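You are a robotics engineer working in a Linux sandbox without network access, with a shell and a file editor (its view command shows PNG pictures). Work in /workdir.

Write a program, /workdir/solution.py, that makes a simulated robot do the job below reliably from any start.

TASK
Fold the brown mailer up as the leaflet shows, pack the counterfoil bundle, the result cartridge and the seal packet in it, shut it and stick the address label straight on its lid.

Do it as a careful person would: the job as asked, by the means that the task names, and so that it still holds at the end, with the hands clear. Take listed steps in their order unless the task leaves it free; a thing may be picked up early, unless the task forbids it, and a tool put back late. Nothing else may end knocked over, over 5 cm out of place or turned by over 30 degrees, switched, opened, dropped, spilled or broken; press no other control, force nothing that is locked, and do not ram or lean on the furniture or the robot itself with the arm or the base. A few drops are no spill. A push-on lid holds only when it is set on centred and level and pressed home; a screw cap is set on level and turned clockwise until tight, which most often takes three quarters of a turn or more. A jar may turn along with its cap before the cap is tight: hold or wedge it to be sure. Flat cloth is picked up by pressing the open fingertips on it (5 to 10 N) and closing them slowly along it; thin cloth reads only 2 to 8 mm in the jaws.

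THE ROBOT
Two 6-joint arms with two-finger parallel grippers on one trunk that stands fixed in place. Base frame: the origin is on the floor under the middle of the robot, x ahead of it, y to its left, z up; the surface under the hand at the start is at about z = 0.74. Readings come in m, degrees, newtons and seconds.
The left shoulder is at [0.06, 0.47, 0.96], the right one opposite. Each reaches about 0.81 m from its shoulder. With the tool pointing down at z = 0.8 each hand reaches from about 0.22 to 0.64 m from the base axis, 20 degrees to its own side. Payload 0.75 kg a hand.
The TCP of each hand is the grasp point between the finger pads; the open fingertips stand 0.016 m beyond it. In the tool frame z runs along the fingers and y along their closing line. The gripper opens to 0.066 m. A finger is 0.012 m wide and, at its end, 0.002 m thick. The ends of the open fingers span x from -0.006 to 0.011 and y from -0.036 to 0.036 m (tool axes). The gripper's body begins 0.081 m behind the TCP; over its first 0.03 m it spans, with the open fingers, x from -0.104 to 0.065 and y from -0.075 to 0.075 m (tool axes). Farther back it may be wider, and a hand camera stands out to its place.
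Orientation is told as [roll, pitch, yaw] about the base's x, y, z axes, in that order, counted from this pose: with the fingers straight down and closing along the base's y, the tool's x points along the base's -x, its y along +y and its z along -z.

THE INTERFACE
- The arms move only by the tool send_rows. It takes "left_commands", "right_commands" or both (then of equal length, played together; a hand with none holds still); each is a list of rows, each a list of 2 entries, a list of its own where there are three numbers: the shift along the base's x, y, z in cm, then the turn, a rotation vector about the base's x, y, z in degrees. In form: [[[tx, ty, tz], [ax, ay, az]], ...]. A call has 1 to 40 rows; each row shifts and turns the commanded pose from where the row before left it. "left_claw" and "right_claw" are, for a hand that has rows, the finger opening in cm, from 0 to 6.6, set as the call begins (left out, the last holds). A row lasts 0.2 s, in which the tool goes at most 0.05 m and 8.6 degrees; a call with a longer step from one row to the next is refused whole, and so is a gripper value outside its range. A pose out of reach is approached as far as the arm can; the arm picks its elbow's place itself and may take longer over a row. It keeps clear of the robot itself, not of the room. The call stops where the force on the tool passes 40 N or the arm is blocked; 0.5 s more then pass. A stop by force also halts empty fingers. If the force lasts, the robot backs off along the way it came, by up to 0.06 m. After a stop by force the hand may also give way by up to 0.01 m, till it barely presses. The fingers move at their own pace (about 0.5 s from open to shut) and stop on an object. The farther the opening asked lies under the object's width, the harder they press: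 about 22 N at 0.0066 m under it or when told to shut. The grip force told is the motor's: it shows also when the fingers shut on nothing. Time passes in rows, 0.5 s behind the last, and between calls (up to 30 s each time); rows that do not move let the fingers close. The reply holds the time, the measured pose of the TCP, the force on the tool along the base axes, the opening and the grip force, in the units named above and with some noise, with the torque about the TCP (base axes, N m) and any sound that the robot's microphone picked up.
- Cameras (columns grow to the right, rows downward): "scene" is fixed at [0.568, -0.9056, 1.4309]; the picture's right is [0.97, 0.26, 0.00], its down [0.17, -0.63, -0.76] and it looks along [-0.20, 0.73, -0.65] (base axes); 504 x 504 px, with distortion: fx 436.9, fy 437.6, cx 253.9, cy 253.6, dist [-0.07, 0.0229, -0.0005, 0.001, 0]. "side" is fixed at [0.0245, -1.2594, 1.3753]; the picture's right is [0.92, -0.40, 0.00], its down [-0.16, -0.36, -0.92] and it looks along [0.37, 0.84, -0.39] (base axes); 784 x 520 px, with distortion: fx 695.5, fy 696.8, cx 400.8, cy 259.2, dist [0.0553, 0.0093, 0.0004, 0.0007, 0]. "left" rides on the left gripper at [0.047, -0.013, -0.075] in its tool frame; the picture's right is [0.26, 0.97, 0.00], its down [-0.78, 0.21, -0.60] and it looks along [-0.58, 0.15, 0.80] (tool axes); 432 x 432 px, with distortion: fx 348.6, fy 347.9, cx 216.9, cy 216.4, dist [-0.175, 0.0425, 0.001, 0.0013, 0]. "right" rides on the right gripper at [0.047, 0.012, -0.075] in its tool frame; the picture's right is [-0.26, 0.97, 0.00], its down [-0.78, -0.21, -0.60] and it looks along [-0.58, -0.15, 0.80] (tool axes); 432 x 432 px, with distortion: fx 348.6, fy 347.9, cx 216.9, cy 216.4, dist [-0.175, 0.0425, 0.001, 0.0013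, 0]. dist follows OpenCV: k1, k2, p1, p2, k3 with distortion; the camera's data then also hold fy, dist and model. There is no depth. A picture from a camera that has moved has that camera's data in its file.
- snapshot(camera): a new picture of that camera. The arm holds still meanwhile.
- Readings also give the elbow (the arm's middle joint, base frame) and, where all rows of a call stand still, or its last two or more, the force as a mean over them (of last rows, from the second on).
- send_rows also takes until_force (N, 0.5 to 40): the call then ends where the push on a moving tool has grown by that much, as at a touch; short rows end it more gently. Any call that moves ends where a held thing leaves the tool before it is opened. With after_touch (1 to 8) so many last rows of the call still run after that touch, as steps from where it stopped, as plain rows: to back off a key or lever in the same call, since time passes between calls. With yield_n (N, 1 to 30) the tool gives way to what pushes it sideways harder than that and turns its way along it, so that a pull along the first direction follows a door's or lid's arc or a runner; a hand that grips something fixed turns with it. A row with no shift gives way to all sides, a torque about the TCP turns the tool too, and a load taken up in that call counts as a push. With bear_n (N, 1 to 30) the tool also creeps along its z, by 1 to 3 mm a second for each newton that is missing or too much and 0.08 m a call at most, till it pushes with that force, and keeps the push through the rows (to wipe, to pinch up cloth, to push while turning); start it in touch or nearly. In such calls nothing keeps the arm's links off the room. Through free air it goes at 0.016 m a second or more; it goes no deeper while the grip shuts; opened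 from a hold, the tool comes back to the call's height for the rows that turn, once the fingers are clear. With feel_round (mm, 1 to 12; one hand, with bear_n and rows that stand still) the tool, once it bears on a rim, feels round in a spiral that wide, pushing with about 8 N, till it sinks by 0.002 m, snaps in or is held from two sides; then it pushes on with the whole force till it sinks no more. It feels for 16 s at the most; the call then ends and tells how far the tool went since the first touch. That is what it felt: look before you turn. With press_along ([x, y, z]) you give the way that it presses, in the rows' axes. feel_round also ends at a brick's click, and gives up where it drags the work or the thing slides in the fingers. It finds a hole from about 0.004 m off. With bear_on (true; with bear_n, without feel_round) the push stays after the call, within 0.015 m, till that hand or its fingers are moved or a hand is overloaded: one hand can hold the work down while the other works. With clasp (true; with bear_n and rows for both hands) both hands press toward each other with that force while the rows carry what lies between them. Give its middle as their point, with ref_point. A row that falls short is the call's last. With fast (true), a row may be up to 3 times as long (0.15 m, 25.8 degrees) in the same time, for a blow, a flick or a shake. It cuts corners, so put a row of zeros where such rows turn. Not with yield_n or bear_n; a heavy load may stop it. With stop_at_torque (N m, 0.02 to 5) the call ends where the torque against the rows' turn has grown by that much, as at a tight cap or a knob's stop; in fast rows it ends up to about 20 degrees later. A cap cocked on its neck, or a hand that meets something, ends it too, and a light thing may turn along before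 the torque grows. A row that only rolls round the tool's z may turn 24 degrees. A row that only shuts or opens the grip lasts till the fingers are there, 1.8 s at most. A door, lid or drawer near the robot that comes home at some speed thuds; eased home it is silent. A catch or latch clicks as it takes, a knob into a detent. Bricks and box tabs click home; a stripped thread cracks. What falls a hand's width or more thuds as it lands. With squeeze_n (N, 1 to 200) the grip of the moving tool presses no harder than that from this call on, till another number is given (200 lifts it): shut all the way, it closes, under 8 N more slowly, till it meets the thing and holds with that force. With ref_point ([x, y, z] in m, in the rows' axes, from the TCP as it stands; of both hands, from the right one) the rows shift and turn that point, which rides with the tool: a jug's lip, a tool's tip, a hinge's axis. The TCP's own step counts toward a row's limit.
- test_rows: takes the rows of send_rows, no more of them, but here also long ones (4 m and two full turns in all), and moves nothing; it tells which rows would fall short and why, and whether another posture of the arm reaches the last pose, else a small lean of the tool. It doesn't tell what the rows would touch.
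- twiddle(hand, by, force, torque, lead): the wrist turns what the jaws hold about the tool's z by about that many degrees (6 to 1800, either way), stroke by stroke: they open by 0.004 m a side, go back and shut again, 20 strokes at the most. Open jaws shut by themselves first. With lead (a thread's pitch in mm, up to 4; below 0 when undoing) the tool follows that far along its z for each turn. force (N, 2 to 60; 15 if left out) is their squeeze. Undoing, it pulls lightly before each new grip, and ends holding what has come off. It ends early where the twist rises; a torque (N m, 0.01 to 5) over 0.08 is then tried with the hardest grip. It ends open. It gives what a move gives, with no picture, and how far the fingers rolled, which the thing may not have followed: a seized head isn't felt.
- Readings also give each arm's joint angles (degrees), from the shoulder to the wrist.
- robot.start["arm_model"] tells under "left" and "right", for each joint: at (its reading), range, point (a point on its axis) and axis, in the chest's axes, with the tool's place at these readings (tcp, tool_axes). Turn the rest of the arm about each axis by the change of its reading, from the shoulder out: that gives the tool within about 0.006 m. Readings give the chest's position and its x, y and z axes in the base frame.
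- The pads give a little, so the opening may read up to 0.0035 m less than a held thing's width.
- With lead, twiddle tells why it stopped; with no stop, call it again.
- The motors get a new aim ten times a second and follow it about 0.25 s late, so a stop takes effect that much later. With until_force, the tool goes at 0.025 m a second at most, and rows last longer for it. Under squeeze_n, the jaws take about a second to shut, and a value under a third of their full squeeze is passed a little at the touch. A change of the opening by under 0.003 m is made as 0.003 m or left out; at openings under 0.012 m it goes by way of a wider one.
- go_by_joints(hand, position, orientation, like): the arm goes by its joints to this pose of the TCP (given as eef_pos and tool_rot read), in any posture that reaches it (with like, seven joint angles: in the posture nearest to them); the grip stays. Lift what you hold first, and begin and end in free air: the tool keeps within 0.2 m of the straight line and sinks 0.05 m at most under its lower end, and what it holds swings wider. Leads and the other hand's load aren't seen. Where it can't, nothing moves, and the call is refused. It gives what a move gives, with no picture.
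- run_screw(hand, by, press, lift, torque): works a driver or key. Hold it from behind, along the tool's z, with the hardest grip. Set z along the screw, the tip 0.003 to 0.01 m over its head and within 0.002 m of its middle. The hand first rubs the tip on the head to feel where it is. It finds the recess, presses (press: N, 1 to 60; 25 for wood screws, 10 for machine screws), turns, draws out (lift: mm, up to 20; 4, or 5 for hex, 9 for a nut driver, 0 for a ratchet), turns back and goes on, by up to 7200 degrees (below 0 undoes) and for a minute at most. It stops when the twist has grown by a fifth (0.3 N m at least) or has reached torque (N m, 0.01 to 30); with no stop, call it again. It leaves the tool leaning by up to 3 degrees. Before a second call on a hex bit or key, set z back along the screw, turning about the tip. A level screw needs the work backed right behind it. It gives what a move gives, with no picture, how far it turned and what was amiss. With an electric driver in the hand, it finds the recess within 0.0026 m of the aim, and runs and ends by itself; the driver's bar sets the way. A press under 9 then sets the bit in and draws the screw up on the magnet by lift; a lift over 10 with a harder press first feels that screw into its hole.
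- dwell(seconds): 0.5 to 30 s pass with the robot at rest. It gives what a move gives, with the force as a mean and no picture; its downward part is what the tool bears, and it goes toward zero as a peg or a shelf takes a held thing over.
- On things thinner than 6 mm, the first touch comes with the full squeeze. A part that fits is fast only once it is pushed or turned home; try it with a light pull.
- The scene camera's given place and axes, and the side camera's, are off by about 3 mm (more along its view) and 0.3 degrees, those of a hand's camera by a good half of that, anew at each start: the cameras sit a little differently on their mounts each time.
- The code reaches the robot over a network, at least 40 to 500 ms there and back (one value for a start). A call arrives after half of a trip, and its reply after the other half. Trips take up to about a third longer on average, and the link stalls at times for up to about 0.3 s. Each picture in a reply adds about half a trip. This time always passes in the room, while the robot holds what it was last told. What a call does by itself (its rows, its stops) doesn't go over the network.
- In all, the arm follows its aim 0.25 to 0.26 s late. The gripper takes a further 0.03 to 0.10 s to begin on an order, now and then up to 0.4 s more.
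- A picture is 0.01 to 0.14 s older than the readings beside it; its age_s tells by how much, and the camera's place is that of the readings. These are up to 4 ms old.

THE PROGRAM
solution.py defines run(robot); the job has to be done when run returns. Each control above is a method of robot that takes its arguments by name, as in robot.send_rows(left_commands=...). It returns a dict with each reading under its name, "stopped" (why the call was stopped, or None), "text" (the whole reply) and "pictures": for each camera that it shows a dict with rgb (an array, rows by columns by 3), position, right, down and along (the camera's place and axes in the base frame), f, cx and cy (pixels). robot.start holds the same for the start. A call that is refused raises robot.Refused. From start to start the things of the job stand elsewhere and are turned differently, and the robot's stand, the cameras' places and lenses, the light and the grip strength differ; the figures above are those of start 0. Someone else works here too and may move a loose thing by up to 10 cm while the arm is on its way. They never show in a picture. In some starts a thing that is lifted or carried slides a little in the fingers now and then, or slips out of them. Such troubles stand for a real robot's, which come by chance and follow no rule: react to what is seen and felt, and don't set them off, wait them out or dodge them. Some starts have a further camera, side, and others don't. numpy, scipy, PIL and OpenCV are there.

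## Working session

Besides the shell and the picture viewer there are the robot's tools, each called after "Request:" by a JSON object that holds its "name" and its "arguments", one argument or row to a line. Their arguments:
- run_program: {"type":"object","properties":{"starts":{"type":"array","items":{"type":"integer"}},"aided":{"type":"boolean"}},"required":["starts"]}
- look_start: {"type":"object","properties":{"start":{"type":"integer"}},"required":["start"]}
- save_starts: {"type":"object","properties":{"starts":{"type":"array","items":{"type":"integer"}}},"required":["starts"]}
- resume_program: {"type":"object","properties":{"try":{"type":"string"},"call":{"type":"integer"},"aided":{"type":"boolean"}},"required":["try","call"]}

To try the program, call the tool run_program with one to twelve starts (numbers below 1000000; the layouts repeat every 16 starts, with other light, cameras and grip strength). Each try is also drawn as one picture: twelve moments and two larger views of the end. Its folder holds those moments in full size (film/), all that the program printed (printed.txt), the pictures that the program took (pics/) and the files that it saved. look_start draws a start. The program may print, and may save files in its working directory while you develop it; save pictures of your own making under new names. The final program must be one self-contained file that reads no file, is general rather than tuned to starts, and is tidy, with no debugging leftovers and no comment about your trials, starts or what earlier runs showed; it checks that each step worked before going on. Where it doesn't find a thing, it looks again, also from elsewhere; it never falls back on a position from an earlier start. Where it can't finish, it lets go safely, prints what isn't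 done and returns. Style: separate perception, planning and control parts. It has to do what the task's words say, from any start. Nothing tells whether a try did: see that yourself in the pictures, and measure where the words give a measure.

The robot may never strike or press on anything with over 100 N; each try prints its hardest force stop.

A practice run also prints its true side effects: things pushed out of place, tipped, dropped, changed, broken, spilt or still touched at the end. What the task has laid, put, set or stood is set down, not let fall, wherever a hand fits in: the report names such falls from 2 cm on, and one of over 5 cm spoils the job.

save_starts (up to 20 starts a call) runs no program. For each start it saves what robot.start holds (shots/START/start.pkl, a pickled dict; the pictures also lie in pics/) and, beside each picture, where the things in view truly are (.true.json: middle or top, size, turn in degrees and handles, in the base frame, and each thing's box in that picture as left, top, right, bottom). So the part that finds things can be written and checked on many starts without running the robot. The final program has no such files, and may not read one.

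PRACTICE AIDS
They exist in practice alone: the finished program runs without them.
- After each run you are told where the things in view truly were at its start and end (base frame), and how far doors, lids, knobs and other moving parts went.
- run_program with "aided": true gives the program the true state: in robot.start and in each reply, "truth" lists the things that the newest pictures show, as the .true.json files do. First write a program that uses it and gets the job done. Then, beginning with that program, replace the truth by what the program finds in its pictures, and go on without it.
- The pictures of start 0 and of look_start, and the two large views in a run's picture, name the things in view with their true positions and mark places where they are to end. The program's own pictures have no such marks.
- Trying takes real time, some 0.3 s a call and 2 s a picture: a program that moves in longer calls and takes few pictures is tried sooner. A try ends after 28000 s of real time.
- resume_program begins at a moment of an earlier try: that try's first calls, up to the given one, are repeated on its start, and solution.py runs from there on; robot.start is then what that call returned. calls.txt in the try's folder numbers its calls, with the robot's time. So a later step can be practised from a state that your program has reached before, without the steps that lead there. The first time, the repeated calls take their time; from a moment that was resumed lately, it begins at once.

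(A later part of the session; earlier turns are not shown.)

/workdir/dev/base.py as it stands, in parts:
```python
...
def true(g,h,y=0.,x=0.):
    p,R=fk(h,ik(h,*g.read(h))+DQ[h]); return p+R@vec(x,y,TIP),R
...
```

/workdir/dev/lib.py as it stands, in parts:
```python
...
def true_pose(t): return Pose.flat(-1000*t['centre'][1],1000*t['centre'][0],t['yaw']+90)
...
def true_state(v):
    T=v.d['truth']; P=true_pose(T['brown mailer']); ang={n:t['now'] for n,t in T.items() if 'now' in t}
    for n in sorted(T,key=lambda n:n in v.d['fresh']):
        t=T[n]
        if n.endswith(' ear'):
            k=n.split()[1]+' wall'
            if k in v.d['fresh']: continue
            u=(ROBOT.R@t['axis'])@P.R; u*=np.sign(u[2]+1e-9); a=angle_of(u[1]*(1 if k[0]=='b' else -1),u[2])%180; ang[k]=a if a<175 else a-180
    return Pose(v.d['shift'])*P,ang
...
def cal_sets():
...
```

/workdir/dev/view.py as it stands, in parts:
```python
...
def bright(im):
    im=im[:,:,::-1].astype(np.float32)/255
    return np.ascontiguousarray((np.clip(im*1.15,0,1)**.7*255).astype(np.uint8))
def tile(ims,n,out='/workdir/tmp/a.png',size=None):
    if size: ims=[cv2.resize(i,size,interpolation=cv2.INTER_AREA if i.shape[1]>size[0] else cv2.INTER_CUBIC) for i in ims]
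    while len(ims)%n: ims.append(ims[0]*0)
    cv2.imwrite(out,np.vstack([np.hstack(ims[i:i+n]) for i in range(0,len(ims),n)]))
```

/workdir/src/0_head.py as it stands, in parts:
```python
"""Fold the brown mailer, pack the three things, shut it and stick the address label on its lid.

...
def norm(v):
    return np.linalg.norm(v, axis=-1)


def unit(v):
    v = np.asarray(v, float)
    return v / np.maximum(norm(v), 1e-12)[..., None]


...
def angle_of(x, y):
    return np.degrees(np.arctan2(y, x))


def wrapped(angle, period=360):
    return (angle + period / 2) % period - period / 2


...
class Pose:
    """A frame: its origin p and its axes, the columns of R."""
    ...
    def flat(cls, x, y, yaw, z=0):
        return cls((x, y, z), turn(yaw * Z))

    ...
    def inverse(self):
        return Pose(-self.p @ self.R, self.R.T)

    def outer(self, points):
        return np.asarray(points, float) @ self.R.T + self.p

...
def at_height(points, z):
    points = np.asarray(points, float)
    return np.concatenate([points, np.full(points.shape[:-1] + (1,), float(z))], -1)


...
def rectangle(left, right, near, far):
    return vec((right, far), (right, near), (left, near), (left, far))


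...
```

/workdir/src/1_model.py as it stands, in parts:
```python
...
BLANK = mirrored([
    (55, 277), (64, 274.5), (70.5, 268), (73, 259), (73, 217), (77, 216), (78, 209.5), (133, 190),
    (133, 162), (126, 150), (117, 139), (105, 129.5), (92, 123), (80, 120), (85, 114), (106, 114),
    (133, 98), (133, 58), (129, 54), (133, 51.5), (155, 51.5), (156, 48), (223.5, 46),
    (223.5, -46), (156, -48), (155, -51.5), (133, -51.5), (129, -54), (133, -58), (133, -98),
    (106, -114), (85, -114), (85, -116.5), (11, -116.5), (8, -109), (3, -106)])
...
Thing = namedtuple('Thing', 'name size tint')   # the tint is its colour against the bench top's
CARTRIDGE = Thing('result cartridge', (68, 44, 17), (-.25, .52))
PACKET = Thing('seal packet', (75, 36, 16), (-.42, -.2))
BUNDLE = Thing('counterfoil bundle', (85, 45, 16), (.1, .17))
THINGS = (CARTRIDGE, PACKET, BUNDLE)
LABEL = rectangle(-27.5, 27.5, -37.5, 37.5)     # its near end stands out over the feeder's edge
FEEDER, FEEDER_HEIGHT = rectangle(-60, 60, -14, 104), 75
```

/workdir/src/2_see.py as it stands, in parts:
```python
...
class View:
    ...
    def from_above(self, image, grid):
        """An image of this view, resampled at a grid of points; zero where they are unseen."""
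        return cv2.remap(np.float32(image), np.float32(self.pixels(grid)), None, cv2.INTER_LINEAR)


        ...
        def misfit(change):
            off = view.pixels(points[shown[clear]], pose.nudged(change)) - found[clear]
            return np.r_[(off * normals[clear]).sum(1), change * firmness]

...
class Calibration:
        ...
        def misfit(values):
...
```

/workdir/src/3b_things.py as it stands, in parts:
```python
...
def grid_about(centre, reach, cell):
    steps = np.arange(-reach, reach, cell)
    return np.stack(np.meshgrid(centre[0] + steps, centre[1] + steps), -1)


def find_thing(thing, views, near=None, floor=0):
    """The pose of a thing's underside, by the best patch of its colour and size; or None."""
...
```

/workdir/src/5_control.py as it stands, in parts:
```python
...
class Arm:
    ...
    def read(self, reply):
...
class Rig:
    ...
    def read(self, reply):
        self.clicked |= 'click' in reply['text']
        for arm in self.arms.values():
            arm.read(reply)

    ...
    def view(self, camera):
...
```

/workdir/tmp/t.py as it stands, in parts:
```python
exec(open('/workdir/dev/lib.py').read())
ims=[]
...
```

```bash
cd /workdir; cat dev/view.py; sed -n 1,80p dev/coll.py
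```

```text
tent) before roll.
import sys,glob,pickle,cv2,numpy as np
def shots(run):
    d=glob.glob('/workdir/runs/%03d_*'%int(run))[0]
    return [pickle.load(open(f,'rb')) for f in sorted(glob.glob(d+'/shot*.pkl'))]
def bright(im):
    im=im[:,:,::-1].astype(np.float32)/255
    return np.ascontiguousarray((np.clip(im*1.15,0,1)**.7*255).astype(np.uint8))
def tile(ims,n,out='/workdir/tmp/a.png',size=None):
    if size: ims=[cv2.resize(i,size,interpolation=cv2.INTER_AREA if i.shape[1]>size[0] else cv2.INTER_CUBIC) for i in ims]
    while len(ims)%n: ims.append(ims[0]*0)
    cv2.imwrite(out,np.vstack([np.hstack(ims[i:i+n]) for i in range(0,len(ims),n)]))
exec(open('/workdir/dev/kin.py').read()); exec(open('/workdir/dev/box.py').read())
def cs(a): return np.cos(np.radians(a)),np.sin(np.radians(a))
def frustum(z0,x0,y0,z1,x1,y1,ds=3):
    P=[]
    for t in np.linspace(0,1,int(abs(z1-z0)/ds)+2):
        x=np.array(x0)*(1-t)+np.array(x1)*t; y=np.array(y0)*(1-t)+np.array(y1)*t
        X,Y=np.meshgrid(np.linspace(*x,int(abs(x[1]-x[0])/ds)+2),np.linspace(*y,int(abs(y[1]-y[0])/ds)+2)); m=np.ones(X.shape,bool)
        if 0<t<1: m[1:-1,1:-1]=0
        P.append(np.c_[X[m],Y[m],X[m]*0+z0+(z1-z0)*t])
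    return np.vstack(P)
def block(x,y,z): return frustum(z[0],x,y,z[1],x,y,4)
FING=np.vstack([frustum(16,(-1,9),(0,2.5),-42,(-26,28),(0,26)),block((-26,28),(0,26),(-42,-62))])
BODY={'rail':block((-15,20),(-75,75),(-62,-95)),'plate':block((-30,35),(-50,50),(-81,-95)),'cam':block((42,67),(-25,25),(-63,-87)),'dummy':block((-110,-72),(-23,23),(-92,-138)),'motor':block((-72,25),(-25,25),(-95,-135)),'wrist':block((-35,35),(-35,35),(-135,-230))}
def parts(w):
    d=dict(BODY); d['f+']=FING+[0,w/2,0]; d['f-']=FING*[1,-1,1]-[0,w/2,0]; return d
def polydist(Q,poly):
    poly=np.array(poly,float); a=poly; b=np.roll(poly,-1,0); e=b-a; d=Q[:,None,:2]-a
    t=np.clip((d*e).sum(2)/(e*e).sum(1),0,1); dist=np.linalg.norm(d-t[...,None]*e,axis=2).min(1)
    with np.errstate(all='ignore'): ins=(((a[:,1]>Q[:,1:2])!=(b[:,1]>Q[:,1:2]))&(Q[:,:1]<a[:,0]+e[:,0]*(Q[:,1:2]-a[:,1])/e[:,1])).sum(1)%2==1
    return np.hypot(np.where(ins,0,dist),Q[:,2])-1.5
def cloud(p,R,w,skip=0): return {k:(v[v[:,2]<=16-skip]-[4,0,16])@R.T+p for k,v in parts(w).items()}
def clear(p,R,w,ang,skip=12,lim=8):
    """p: tip centre (mm, mailer frame). returns near misses"""
    Fr=panel_frames(ang); out=[]
    for k,P in cloud(p,R,w,skip).items():
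        if P[:,2].min()<lim: out.append((P[:,2].min(),k,'table'))
        for n,(A,t) in Fr.items():
            Q=(P-t)@A; Q=Q[abs(Q[:,2])<lim+1.5]
            if len(Q):
                d=polydist(Q,CARD[n][3]).min()
                if d<lim: out.append((d,k,n))
    return sorted(out)
def show(c): return ' '.join('%s/%s:%.0f'%(k,n,d) for d,k,n in c)
MM=rz(-90); OO=vec(.39,0,.74)
def joints(h,p,R):
    R=MM@R; q=ik(h,OO+MM@p/1000-R@vec(.004,0,.016),R)
    return None if q is None else q.round()
from scipy.spatial import cKDTree
def apart(a,b): return cKDTree(np.vstack(list(cloud(*a).values()))).query(np.vstack(list(cloud(*b).values()))[::3],distance_upper_bound=30)[0].min()
def nearest(a,b):
    A,B=cloud(*a),cloud(*b); T={k:cKDTree(v) for k,v in A.items()}
    return min((T[i].query(v[::3],distance_upper_bound=30)[0].min(),i,j) for i in A for j,v in B.items())[1:]
```

View /workdir/start0/pics/000_scene.png

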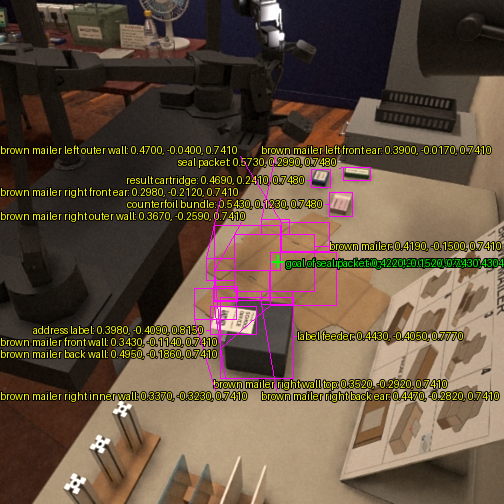

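```bash
cd /workdir && cat > dev/layouts.py <<'E'
import json,glob
def layouts():
    L={}
    for n in range(16):
        T={t['name']:t for f in glob.glob('/workdir/shots/%d/pics/*.true.json'%n) for t in json.load(open(f))['things']}
        L[n]=T
    return L
E
cat > tmp/t2.py <<'E'
exec(open('/workdir/dev/lib.py').read()); exec(open('/workdir/dev/layouts.py').read())
L=layouts()
print([k for k in L[0] if not k.startswith('brown mailer ')])
ims=[]
for n,T in L.items():
    o=[]
    im=np.full((400,620,3),255,np.uint8)
    def draw(P,out,c): cv2.polylines(im,[np.int32((P.outer(at_height(out,0))[:,:2]*(1,-1)+(620,800))/2)],True,c,1)
    for k in ('brown mailer','result cartridge','seal packet','counterfoil bundle','address label'):
        if k in T: P=true_pose(T[k]); o.append('%s(%.0f,%.0f,%.0f)'%(k.split()[1][:4],*P.p[:2],wrapped(P.yaw)))
    print(n,' '.join(o))
    draw(true_pose(T['brown mailer']),BLANK,(0,80,160)); draw(Pose.flat(0,403,0),BLANK,(200,200,200))
    for th,c in zip(THINGS,((255,0,0),(0,160,0),(160,0,255))):
        if th.name in T: draw(true_pose(T[th.name]),rectangle(-th.size[0]/2,th.size[0]/2,-th.size[1]/2,th.size[1]/2),c)
    if 'address label' in T: draw(true_pose(T['address label']),FEEDER,(0,0,0)); draw(true_pose(T['address label']),LABEL,(0,0,0))
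    cv2.line(im,(0,314),(620,314),(0,0,0)); cv2.putText(im,str(n),(10,30),0,1,(0,0,0),2); ims.append(cv2.resize(im[40:330],None,fx=.62,fy=.62,interpolation=cv2.INTER_AREA))
tile(ims,4)
print(L[0]['seal packet'],L[0]['result cartridge'],L[0]['counterfoil bundle'])
E
python3 tmp/t2.py; ls shots
```

```text
['brown mailer', 'counterfoil bundle', 'result cartridge', 'seal packet', 'address label', 'label feeder']
0 mail(150,419,-25) cart(-241,469,177) pack(-299,573,-89) bund(-123,543,175) labe(409,398,5)
1 mail(114,339,-8) cart(-190,379,82) pack(-73,498,-159) bund(-205,519,-115) labe(432,290,-18)
2 mail(131,293,-3) cart(-256,385,73) pack(-144,530,81) bund(-84,423,-35) labe(406,420,14)
3 mail(1,337,1) cart(-382,472,80) pack(-241,528,128) bund(-277,413,105) labe(353,430,-9)
4 mail(-169,381,-4) cart(-362,515,-53) pack(-476,553,-11) bund(-482,297,-31) labe(284,508,-4)
5 mail(-82,343,33) cart(-373,375,57) pack(-316,640,-141) bund(-414,525,-166) labe(371,471,30)
6 mail(209,324,-22) cart(-159,465,32) pack(58,500,-113) bund(-127,336,157) labe(461,385,-13)
7 mail(81,285,-30) cart(-177,469,39) pack(-180,589,-134) bund(-312,581,-78) labe(364,233,-35)
8 mail(104,336,-2) cart(-187,342,-46) pack(-134,476,132) bund(-135,583,137) labe(480,341,23)
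9 mail(103,349,30) cart(-259,635,160) pack(-151,549,-32) bund(-168,337,105) labe(419,555,-10)
10 mail(20,316,-25) cart(-350,361,-163) pack(-249,476,100) bund(-283,254,-168) labe(392,409,-3)
11 mail(14,376,38) cart(-323,317,38) pack(-314,530,95) bund(-277,432,-3) labe(252,593,28)
12 mail(46,345,37) cart(-313,270,144) pack(-235,560,-137) bund(-389,440,84) labe(373,505,20)
13 mail(24,420,133) cart(-377,280,131) pack(-278,563,-37) bund(-366,442,16) labe(289,520,37)
14 mail(-61,337,51) cart(-463,574,-32) pack(-476,475,2) bund(-395,278,-5) labe(224,422,-21)
15 mail(-36,332,3) cart(-295,462,119) pack(-326,322,-20) bund(-215,602,127) labe(379,487,-2)
{'name': 'seal packet', 'centre': [0.573, 0.299, 0.748], 'size': [0.075, 0.036, 0.016], 'yaw': -179.0, 'tilt': 0, 'foot_top_z': [0.74, 0.756], 'box': [248, 220, 291, 270]} {'name': 'result cartridge', 'centre': [0.469, 0.241, 0.748], 'size': [0.068, 0.044, 0.017], 'yaw': 87.0, 'tilt': 0, 'foot_top_z': [0.74, 0.757], 'box': [220, 151, 286, 200]} {'name': 'counterfoil bundle', 'centre': [0.543, 0.123, 0.748], 'size': [0.085, 0.045, 0.016], 'yaw': 85.0, 'tilt': 0, 'foot_top_z': [0.74, 0.756], 'box': [105, 180, 182, 232]}
0
1
10
11
12
13
14
15
2
3
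4
5
6
7
8
9
```

View /workdir/tmp/a.png

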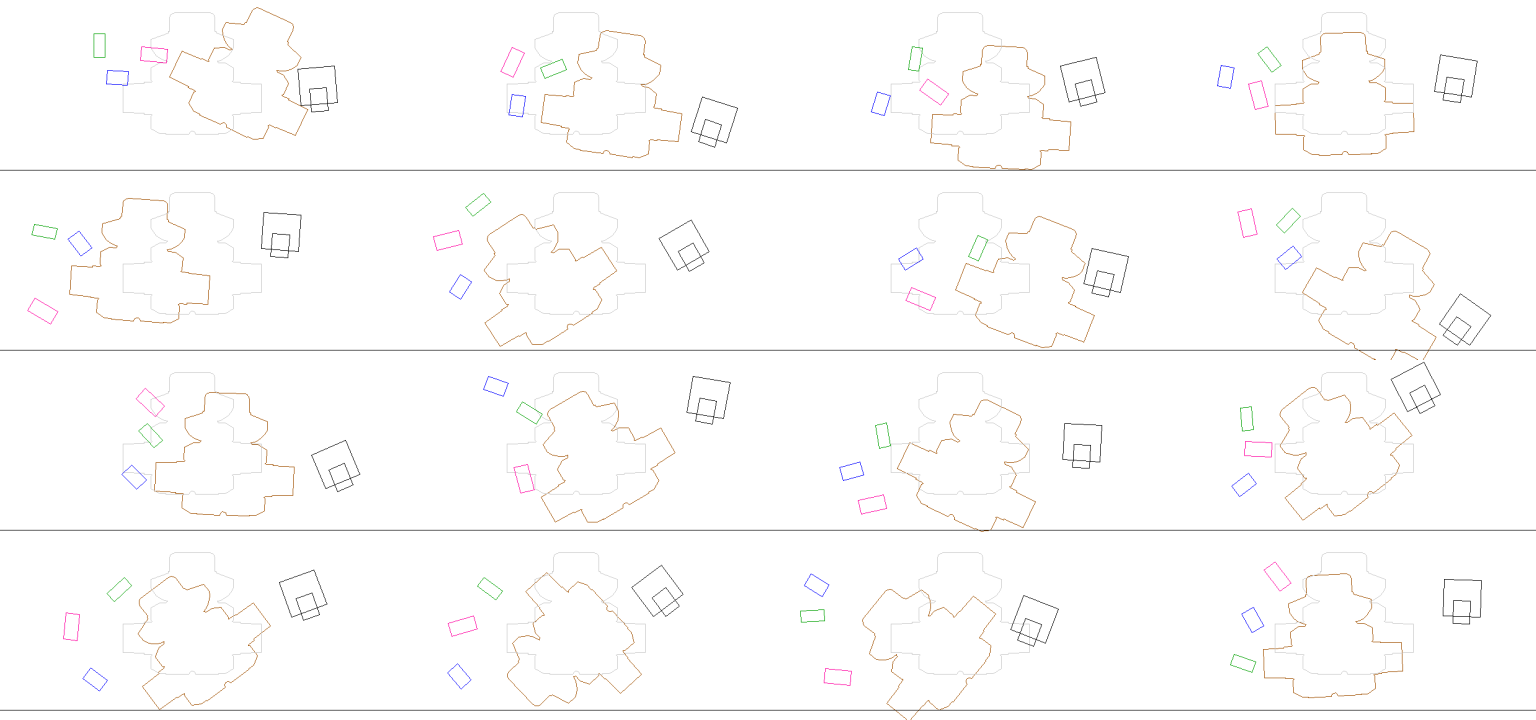

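```bash
cd /workdir && cat > tmp/t3.py <<'E'
exec(open('/workdir/dev/lib.py').read())
C=cal_sets(); ims=[]
for n in (0,4,1):
    V,B,T=C[n]
    print(n,[v.camera[0] for v in V],[(th.name[:6],(P:=find_thing(th,V[:15])) and P.p[:2].round()) for th in THINGS])
    for k in (0,2,1,14): ims.append(bright(V[k].raw))
tile(ims,4,size=(380,380))
E
python3 tmp/t3.py
```

```text
0 ['l', 'r', 's', 'l', 'r', 'l', 'r', 'l', 'r', 'l', 'r', 'l', 'r', 'l', 'r', 'l', 'r', 'l', 'r', 'l', 'r', 'l', 'r', 's'] [('result', array([-245.,  462.])), ('seal p', array([-302.,  564.])), ('counte', array([-578.,  346.]))]
4 ['l', 'r', 's', 'l', 'r', 'l', 'r', 'l', 'r', 'l', 'r', 'l', 'r', 'l', 'r', 'l', 'r', 'l', 'r', 'l', 'r', 's'] [('result', array([-362.,  518.])), ('seal p', None), ('counte', array([199., 704.]))]
1 ['l', 'r', 's', 'l', 'r', 'l', 'r', 'l', 'r', 'l', 'r', 'l', 'r', 'l', 'r', 'l', 'r', 'l', 'r', 'l', 'r', 's'] [('result', array([-188.,  380.])), ('seal p', array([-55., 490.])), ('counte', array([-205.,  519.]))]
```

View /workdir/tmp/a.png

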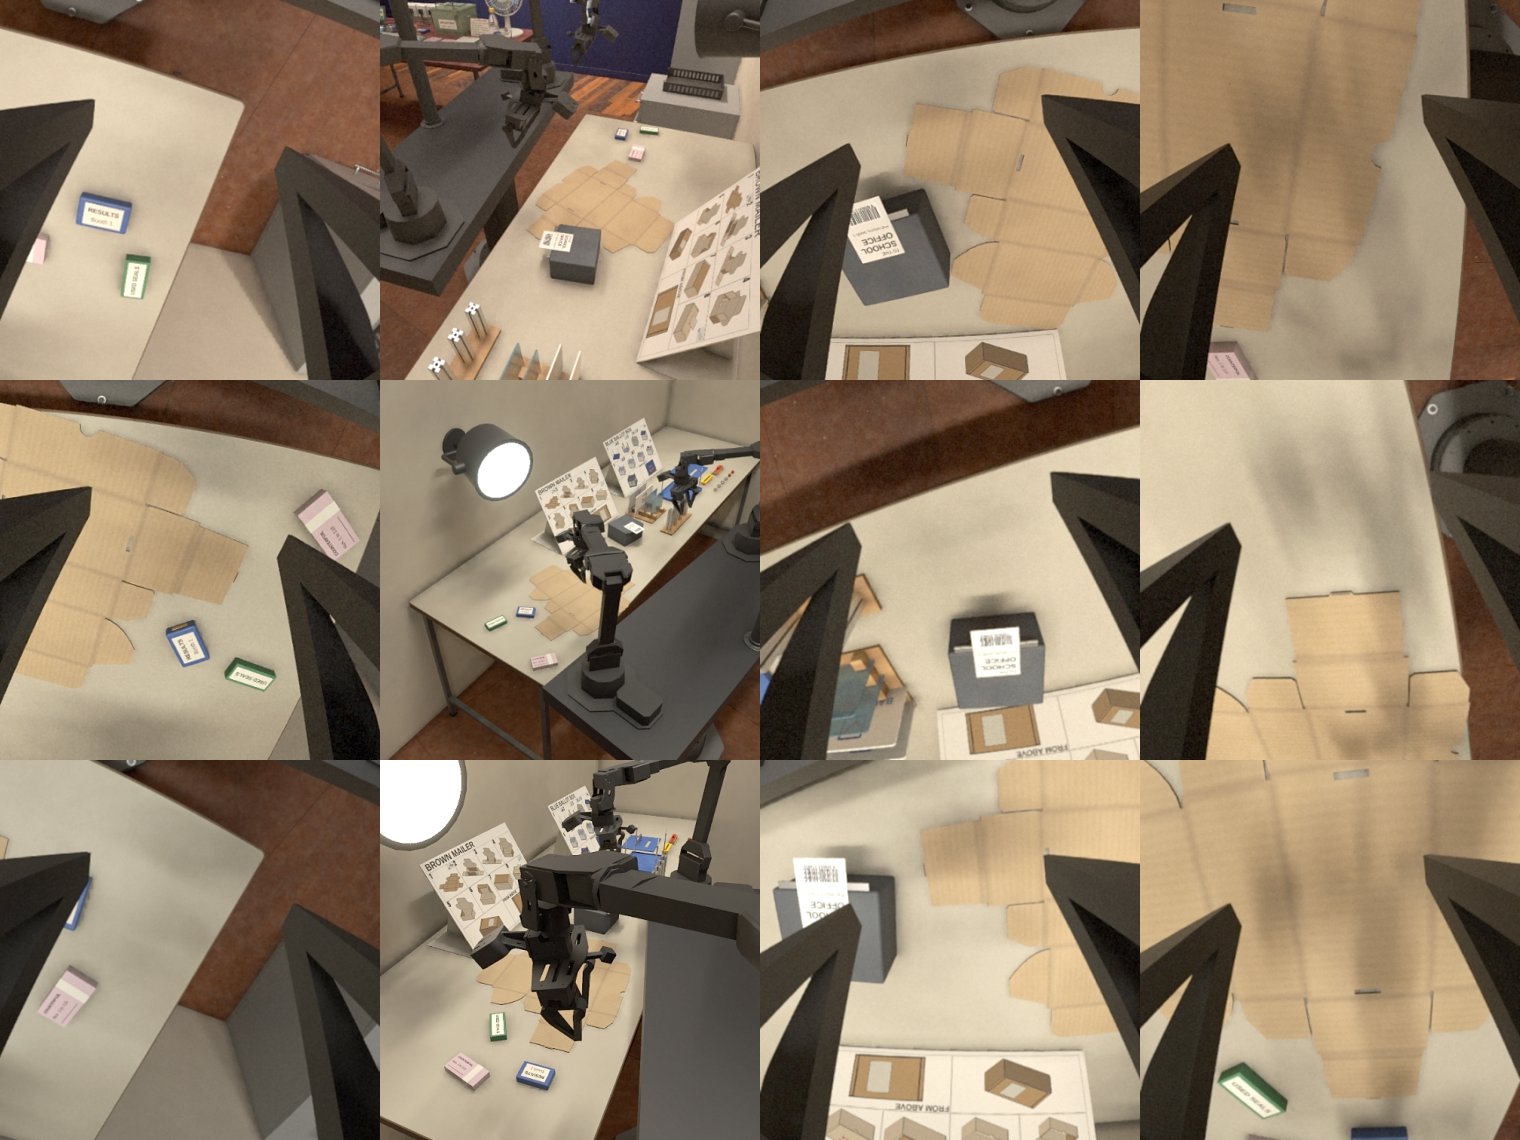

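```bash
cd /workdir && ./ed 3b <<'E'
def find_thing(thing, views, near=None, floor=0):
.....
    return best
=====
def sight_thing(thing, view, grid, floor):
    """The patches of a thing's colour and size in a picture: the pose of each, and its misfit."""
    length, width, height = thing.size
    cell = grid[0, 1, 0] - grid[0, 0, 0]
    tint = view.tint / norm(thing.tint)
    share = tint @ unit(thing.tint)
    coloured = ((share > .5) & (share < 2.5) & (share > .85 * norm(tint))
                & (view.light > thing.least_light * np.percentile(view.light, 80)))
    coloured = cv2.morphologyEx(np.uint8(coloured), cv2.MORPH_OPEN, np.ones((2, 2)))
    seen = view.from_above(coloured, at_height(grid, floor + height)) > .5
    disc = cv2.getStructuringElement(cv2.MORPH_ELLIPSE, (int(24 / cell) | 1,) * 2)
    count, patches = cv2.connectedComponents(cv2.morphologyEx(np.uint8(seen), cv2.MORPH_CLOSE, disc))
    areas = np.bincount(patches[seen], minlength=count) * cell**2 / (length * width)
    eye, found = view.pose.p, []
    for k in np.flatnonzero((areas > .15) & (areas < 2)):
        as_top = cv2.convexHull(np.float32(grid[seen & (patches == k)]))[:, 0]
        as_bottom = as_top + (as_top - eye[:2]) * height / (eye[2] - floor - height)
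        area, footprint = cv2.intersectConvexConvex(as_top, np.float32(as_bottom))
        if area > .6 * length * width:
            corners = cv2.boxPoints(cv2.minAreaRect(footprint))
            across, along = sorted(np.diff(corners[:3], axis=0), key=norm)
            found.append((Pose.flat(*corners.mean(0), angle_of(*along), floor),
                          abs(norm(along) - length) + abs(norm(across) - width)
                          + 40 * (1 - area / norm(along) / norm(across))))
    return found


def find_thing(thing, views, near=None, floor=0):
    """The pose of a thing's underside, where the pictures best agree on it; or None."""
    grid = grid_about((0, 450), 750, 2) if near is None else grid_about(near, 190, 1)
    found = [(pose, 26 - off) for view in views
             for pose, off in sight_thing(thing, view, grid, floor) if off < 22]

    def support(pair):
        return pair[1] + sum(merit for pose, merit in found if norm(pose.p - pair[0].p) < 25)

    return max(found, key=support)[0] if found else None
E
./ed 1 <<'E'
Thing = namedtuple('Thing', 'name size tint')   # the tint is its colour against the bench top's
CARTRIDGE = Thing('result cartridge', (68, 44, 17), (-.25, .52))
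PACKET = Thing('seal packet', (75, 36, 16), (-.42, -.2))
BUNDLE = Thing('counterfoil bundle', (85, 45, 16), (.1, .17))
=====
Thing = namedtuple('Thing', 'name size tint least_light')   # its looks against the bench top's
CARTRIDGE = Thing('result cartridge', (68, 44, 17), (-.25, .52), .1)
PACKET = Thing('seal packet', (75, 36, 16), (-.42, -.2), .1)
BUNDLE = Thing('counterfoil bundle', (85, 45, 16), (.1, .17), .3)
E
cat > tmp/t3.py <<'E'
exec(open('/workdir/dev/lib.py').read())
for n,(V,B,T) in cal_sets().items():
    S=Pose(B.p-true_pose(T['brown mailer']).p); G=grid_about((0,450),750,2)
    for th in THINGS:
        Q=S*true_pose(T[th.name]); o=[]; t0=time.time()
        for k,v in enumerate(V[:15]):
            for P,off in sight_thing(th,v,G,0):
                d=Q.inverse()*P
                if off<30: o.append('%d%s:%.0f'%(k,v.camera[0],off)+('(%.0f,%.0f,%.0f)'%(*d.p[:2],wrapped(d.yaw,180)) if norm(d.p)<40 else 'FALSE'))
        print(n,th.name[:6],'%.1fs'%(time.time()-t0),*o)
E
python3 tmp/t3.py
```

```text
0 result 0.7s 0l:7(1,-5,0) 12r:23(2,-2,1)
0 seal p 0.7s 0l:6(-4,-0,-1)
0 counte 0.7s 2s:18(5,-5,-4) 3l:2(2,-6,-2) 5l:2(1,-6,-1) 7l:4(-0,-5,-1) 9l:10(0,-4,1) 12r:9(6,-3,-0)
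1 result 0.7s 2s:18(-3,2,2) 3l:13(-0,3,0) 5l:11(-1,2,0) 8r:12(-0,3,-1) 11l:6(-0,-2,-0) 12r:15(-4,5,-1) 13l:3(-0,-1,-0)
1 seal p 0.7s 3l:5(1,-1,1) 5l:3(0,-2,0) 7l:5(0,-1,0) 9l:3(0,-1,-0) 11l:4(-2,-0,-0)
1 counte 0.7s 0l:3(-1,-3,-0) 3l:3(0,-5,-0) 5l:3(-0,-4,1) 11l:4(-1,-0,-0) 12r:17(5,-9,1)
13 result 0.7s 0l:4(8,0,-0)
13 seal p 0.7s 0l:6(-7,4,-1) 3l:7(-7,4,-1) 5l:16(-8,4,-1)
13 counte 0.7s 0l:4(-2,9,-2) 12r:7(-15,6,-4)
2 result 0.7s 0l:5(3,2,-0) 12r:20(-2,2,7)
2 seal p 0.7s 0l:7(3,0,2) 3l:8(3,3,-1) 5l:4(4,3,0) 7l:5(3,1,1) 9l:22(-2,1,-0) 11l:14(4,-2,1)
2 counte 0.7s 3l:3(-3,2,1) 5l:4(-3,2,-1) 7l:5(-1,3,0) 9l:2(-1,1,0) 11l:8(4,4,0) 12r:10(-4,-4,1) 13l:12(1,4,0) 14r:6(-5,-3,0)
4 result 0.7s 0l:9(-7,-0,1)
4 seal p 0.7s 0l:5(-5,4,-0)
4 counte 0.7s 0l:3(-5,0,1) 12r:16(-16,-17,8)
5 result 0.7s 0l:5(2,4,-1)
5 seal p 0.7s
5 counte 0.7s 0l:3(1,-7,-1) 12r:10(17,-5,-2)
9 result 0.7s 0l:9(5,-5,0) 3l:11(9,-4,2)
9 seal p 0.7s 5l:4(-5,3,-0) 12r:19(-4,-3,1)
9 counte 0.7s 2s:2(-2,-1,-0) 3l:2(1,2,-1) 5l:6(0,4,0) 8r:10(3,6,1) 9l:8(-0,2,0) 11l:4(-3,-3,1) 12r:17(-1,10,1) 13l:3(0,-0,-0)
```

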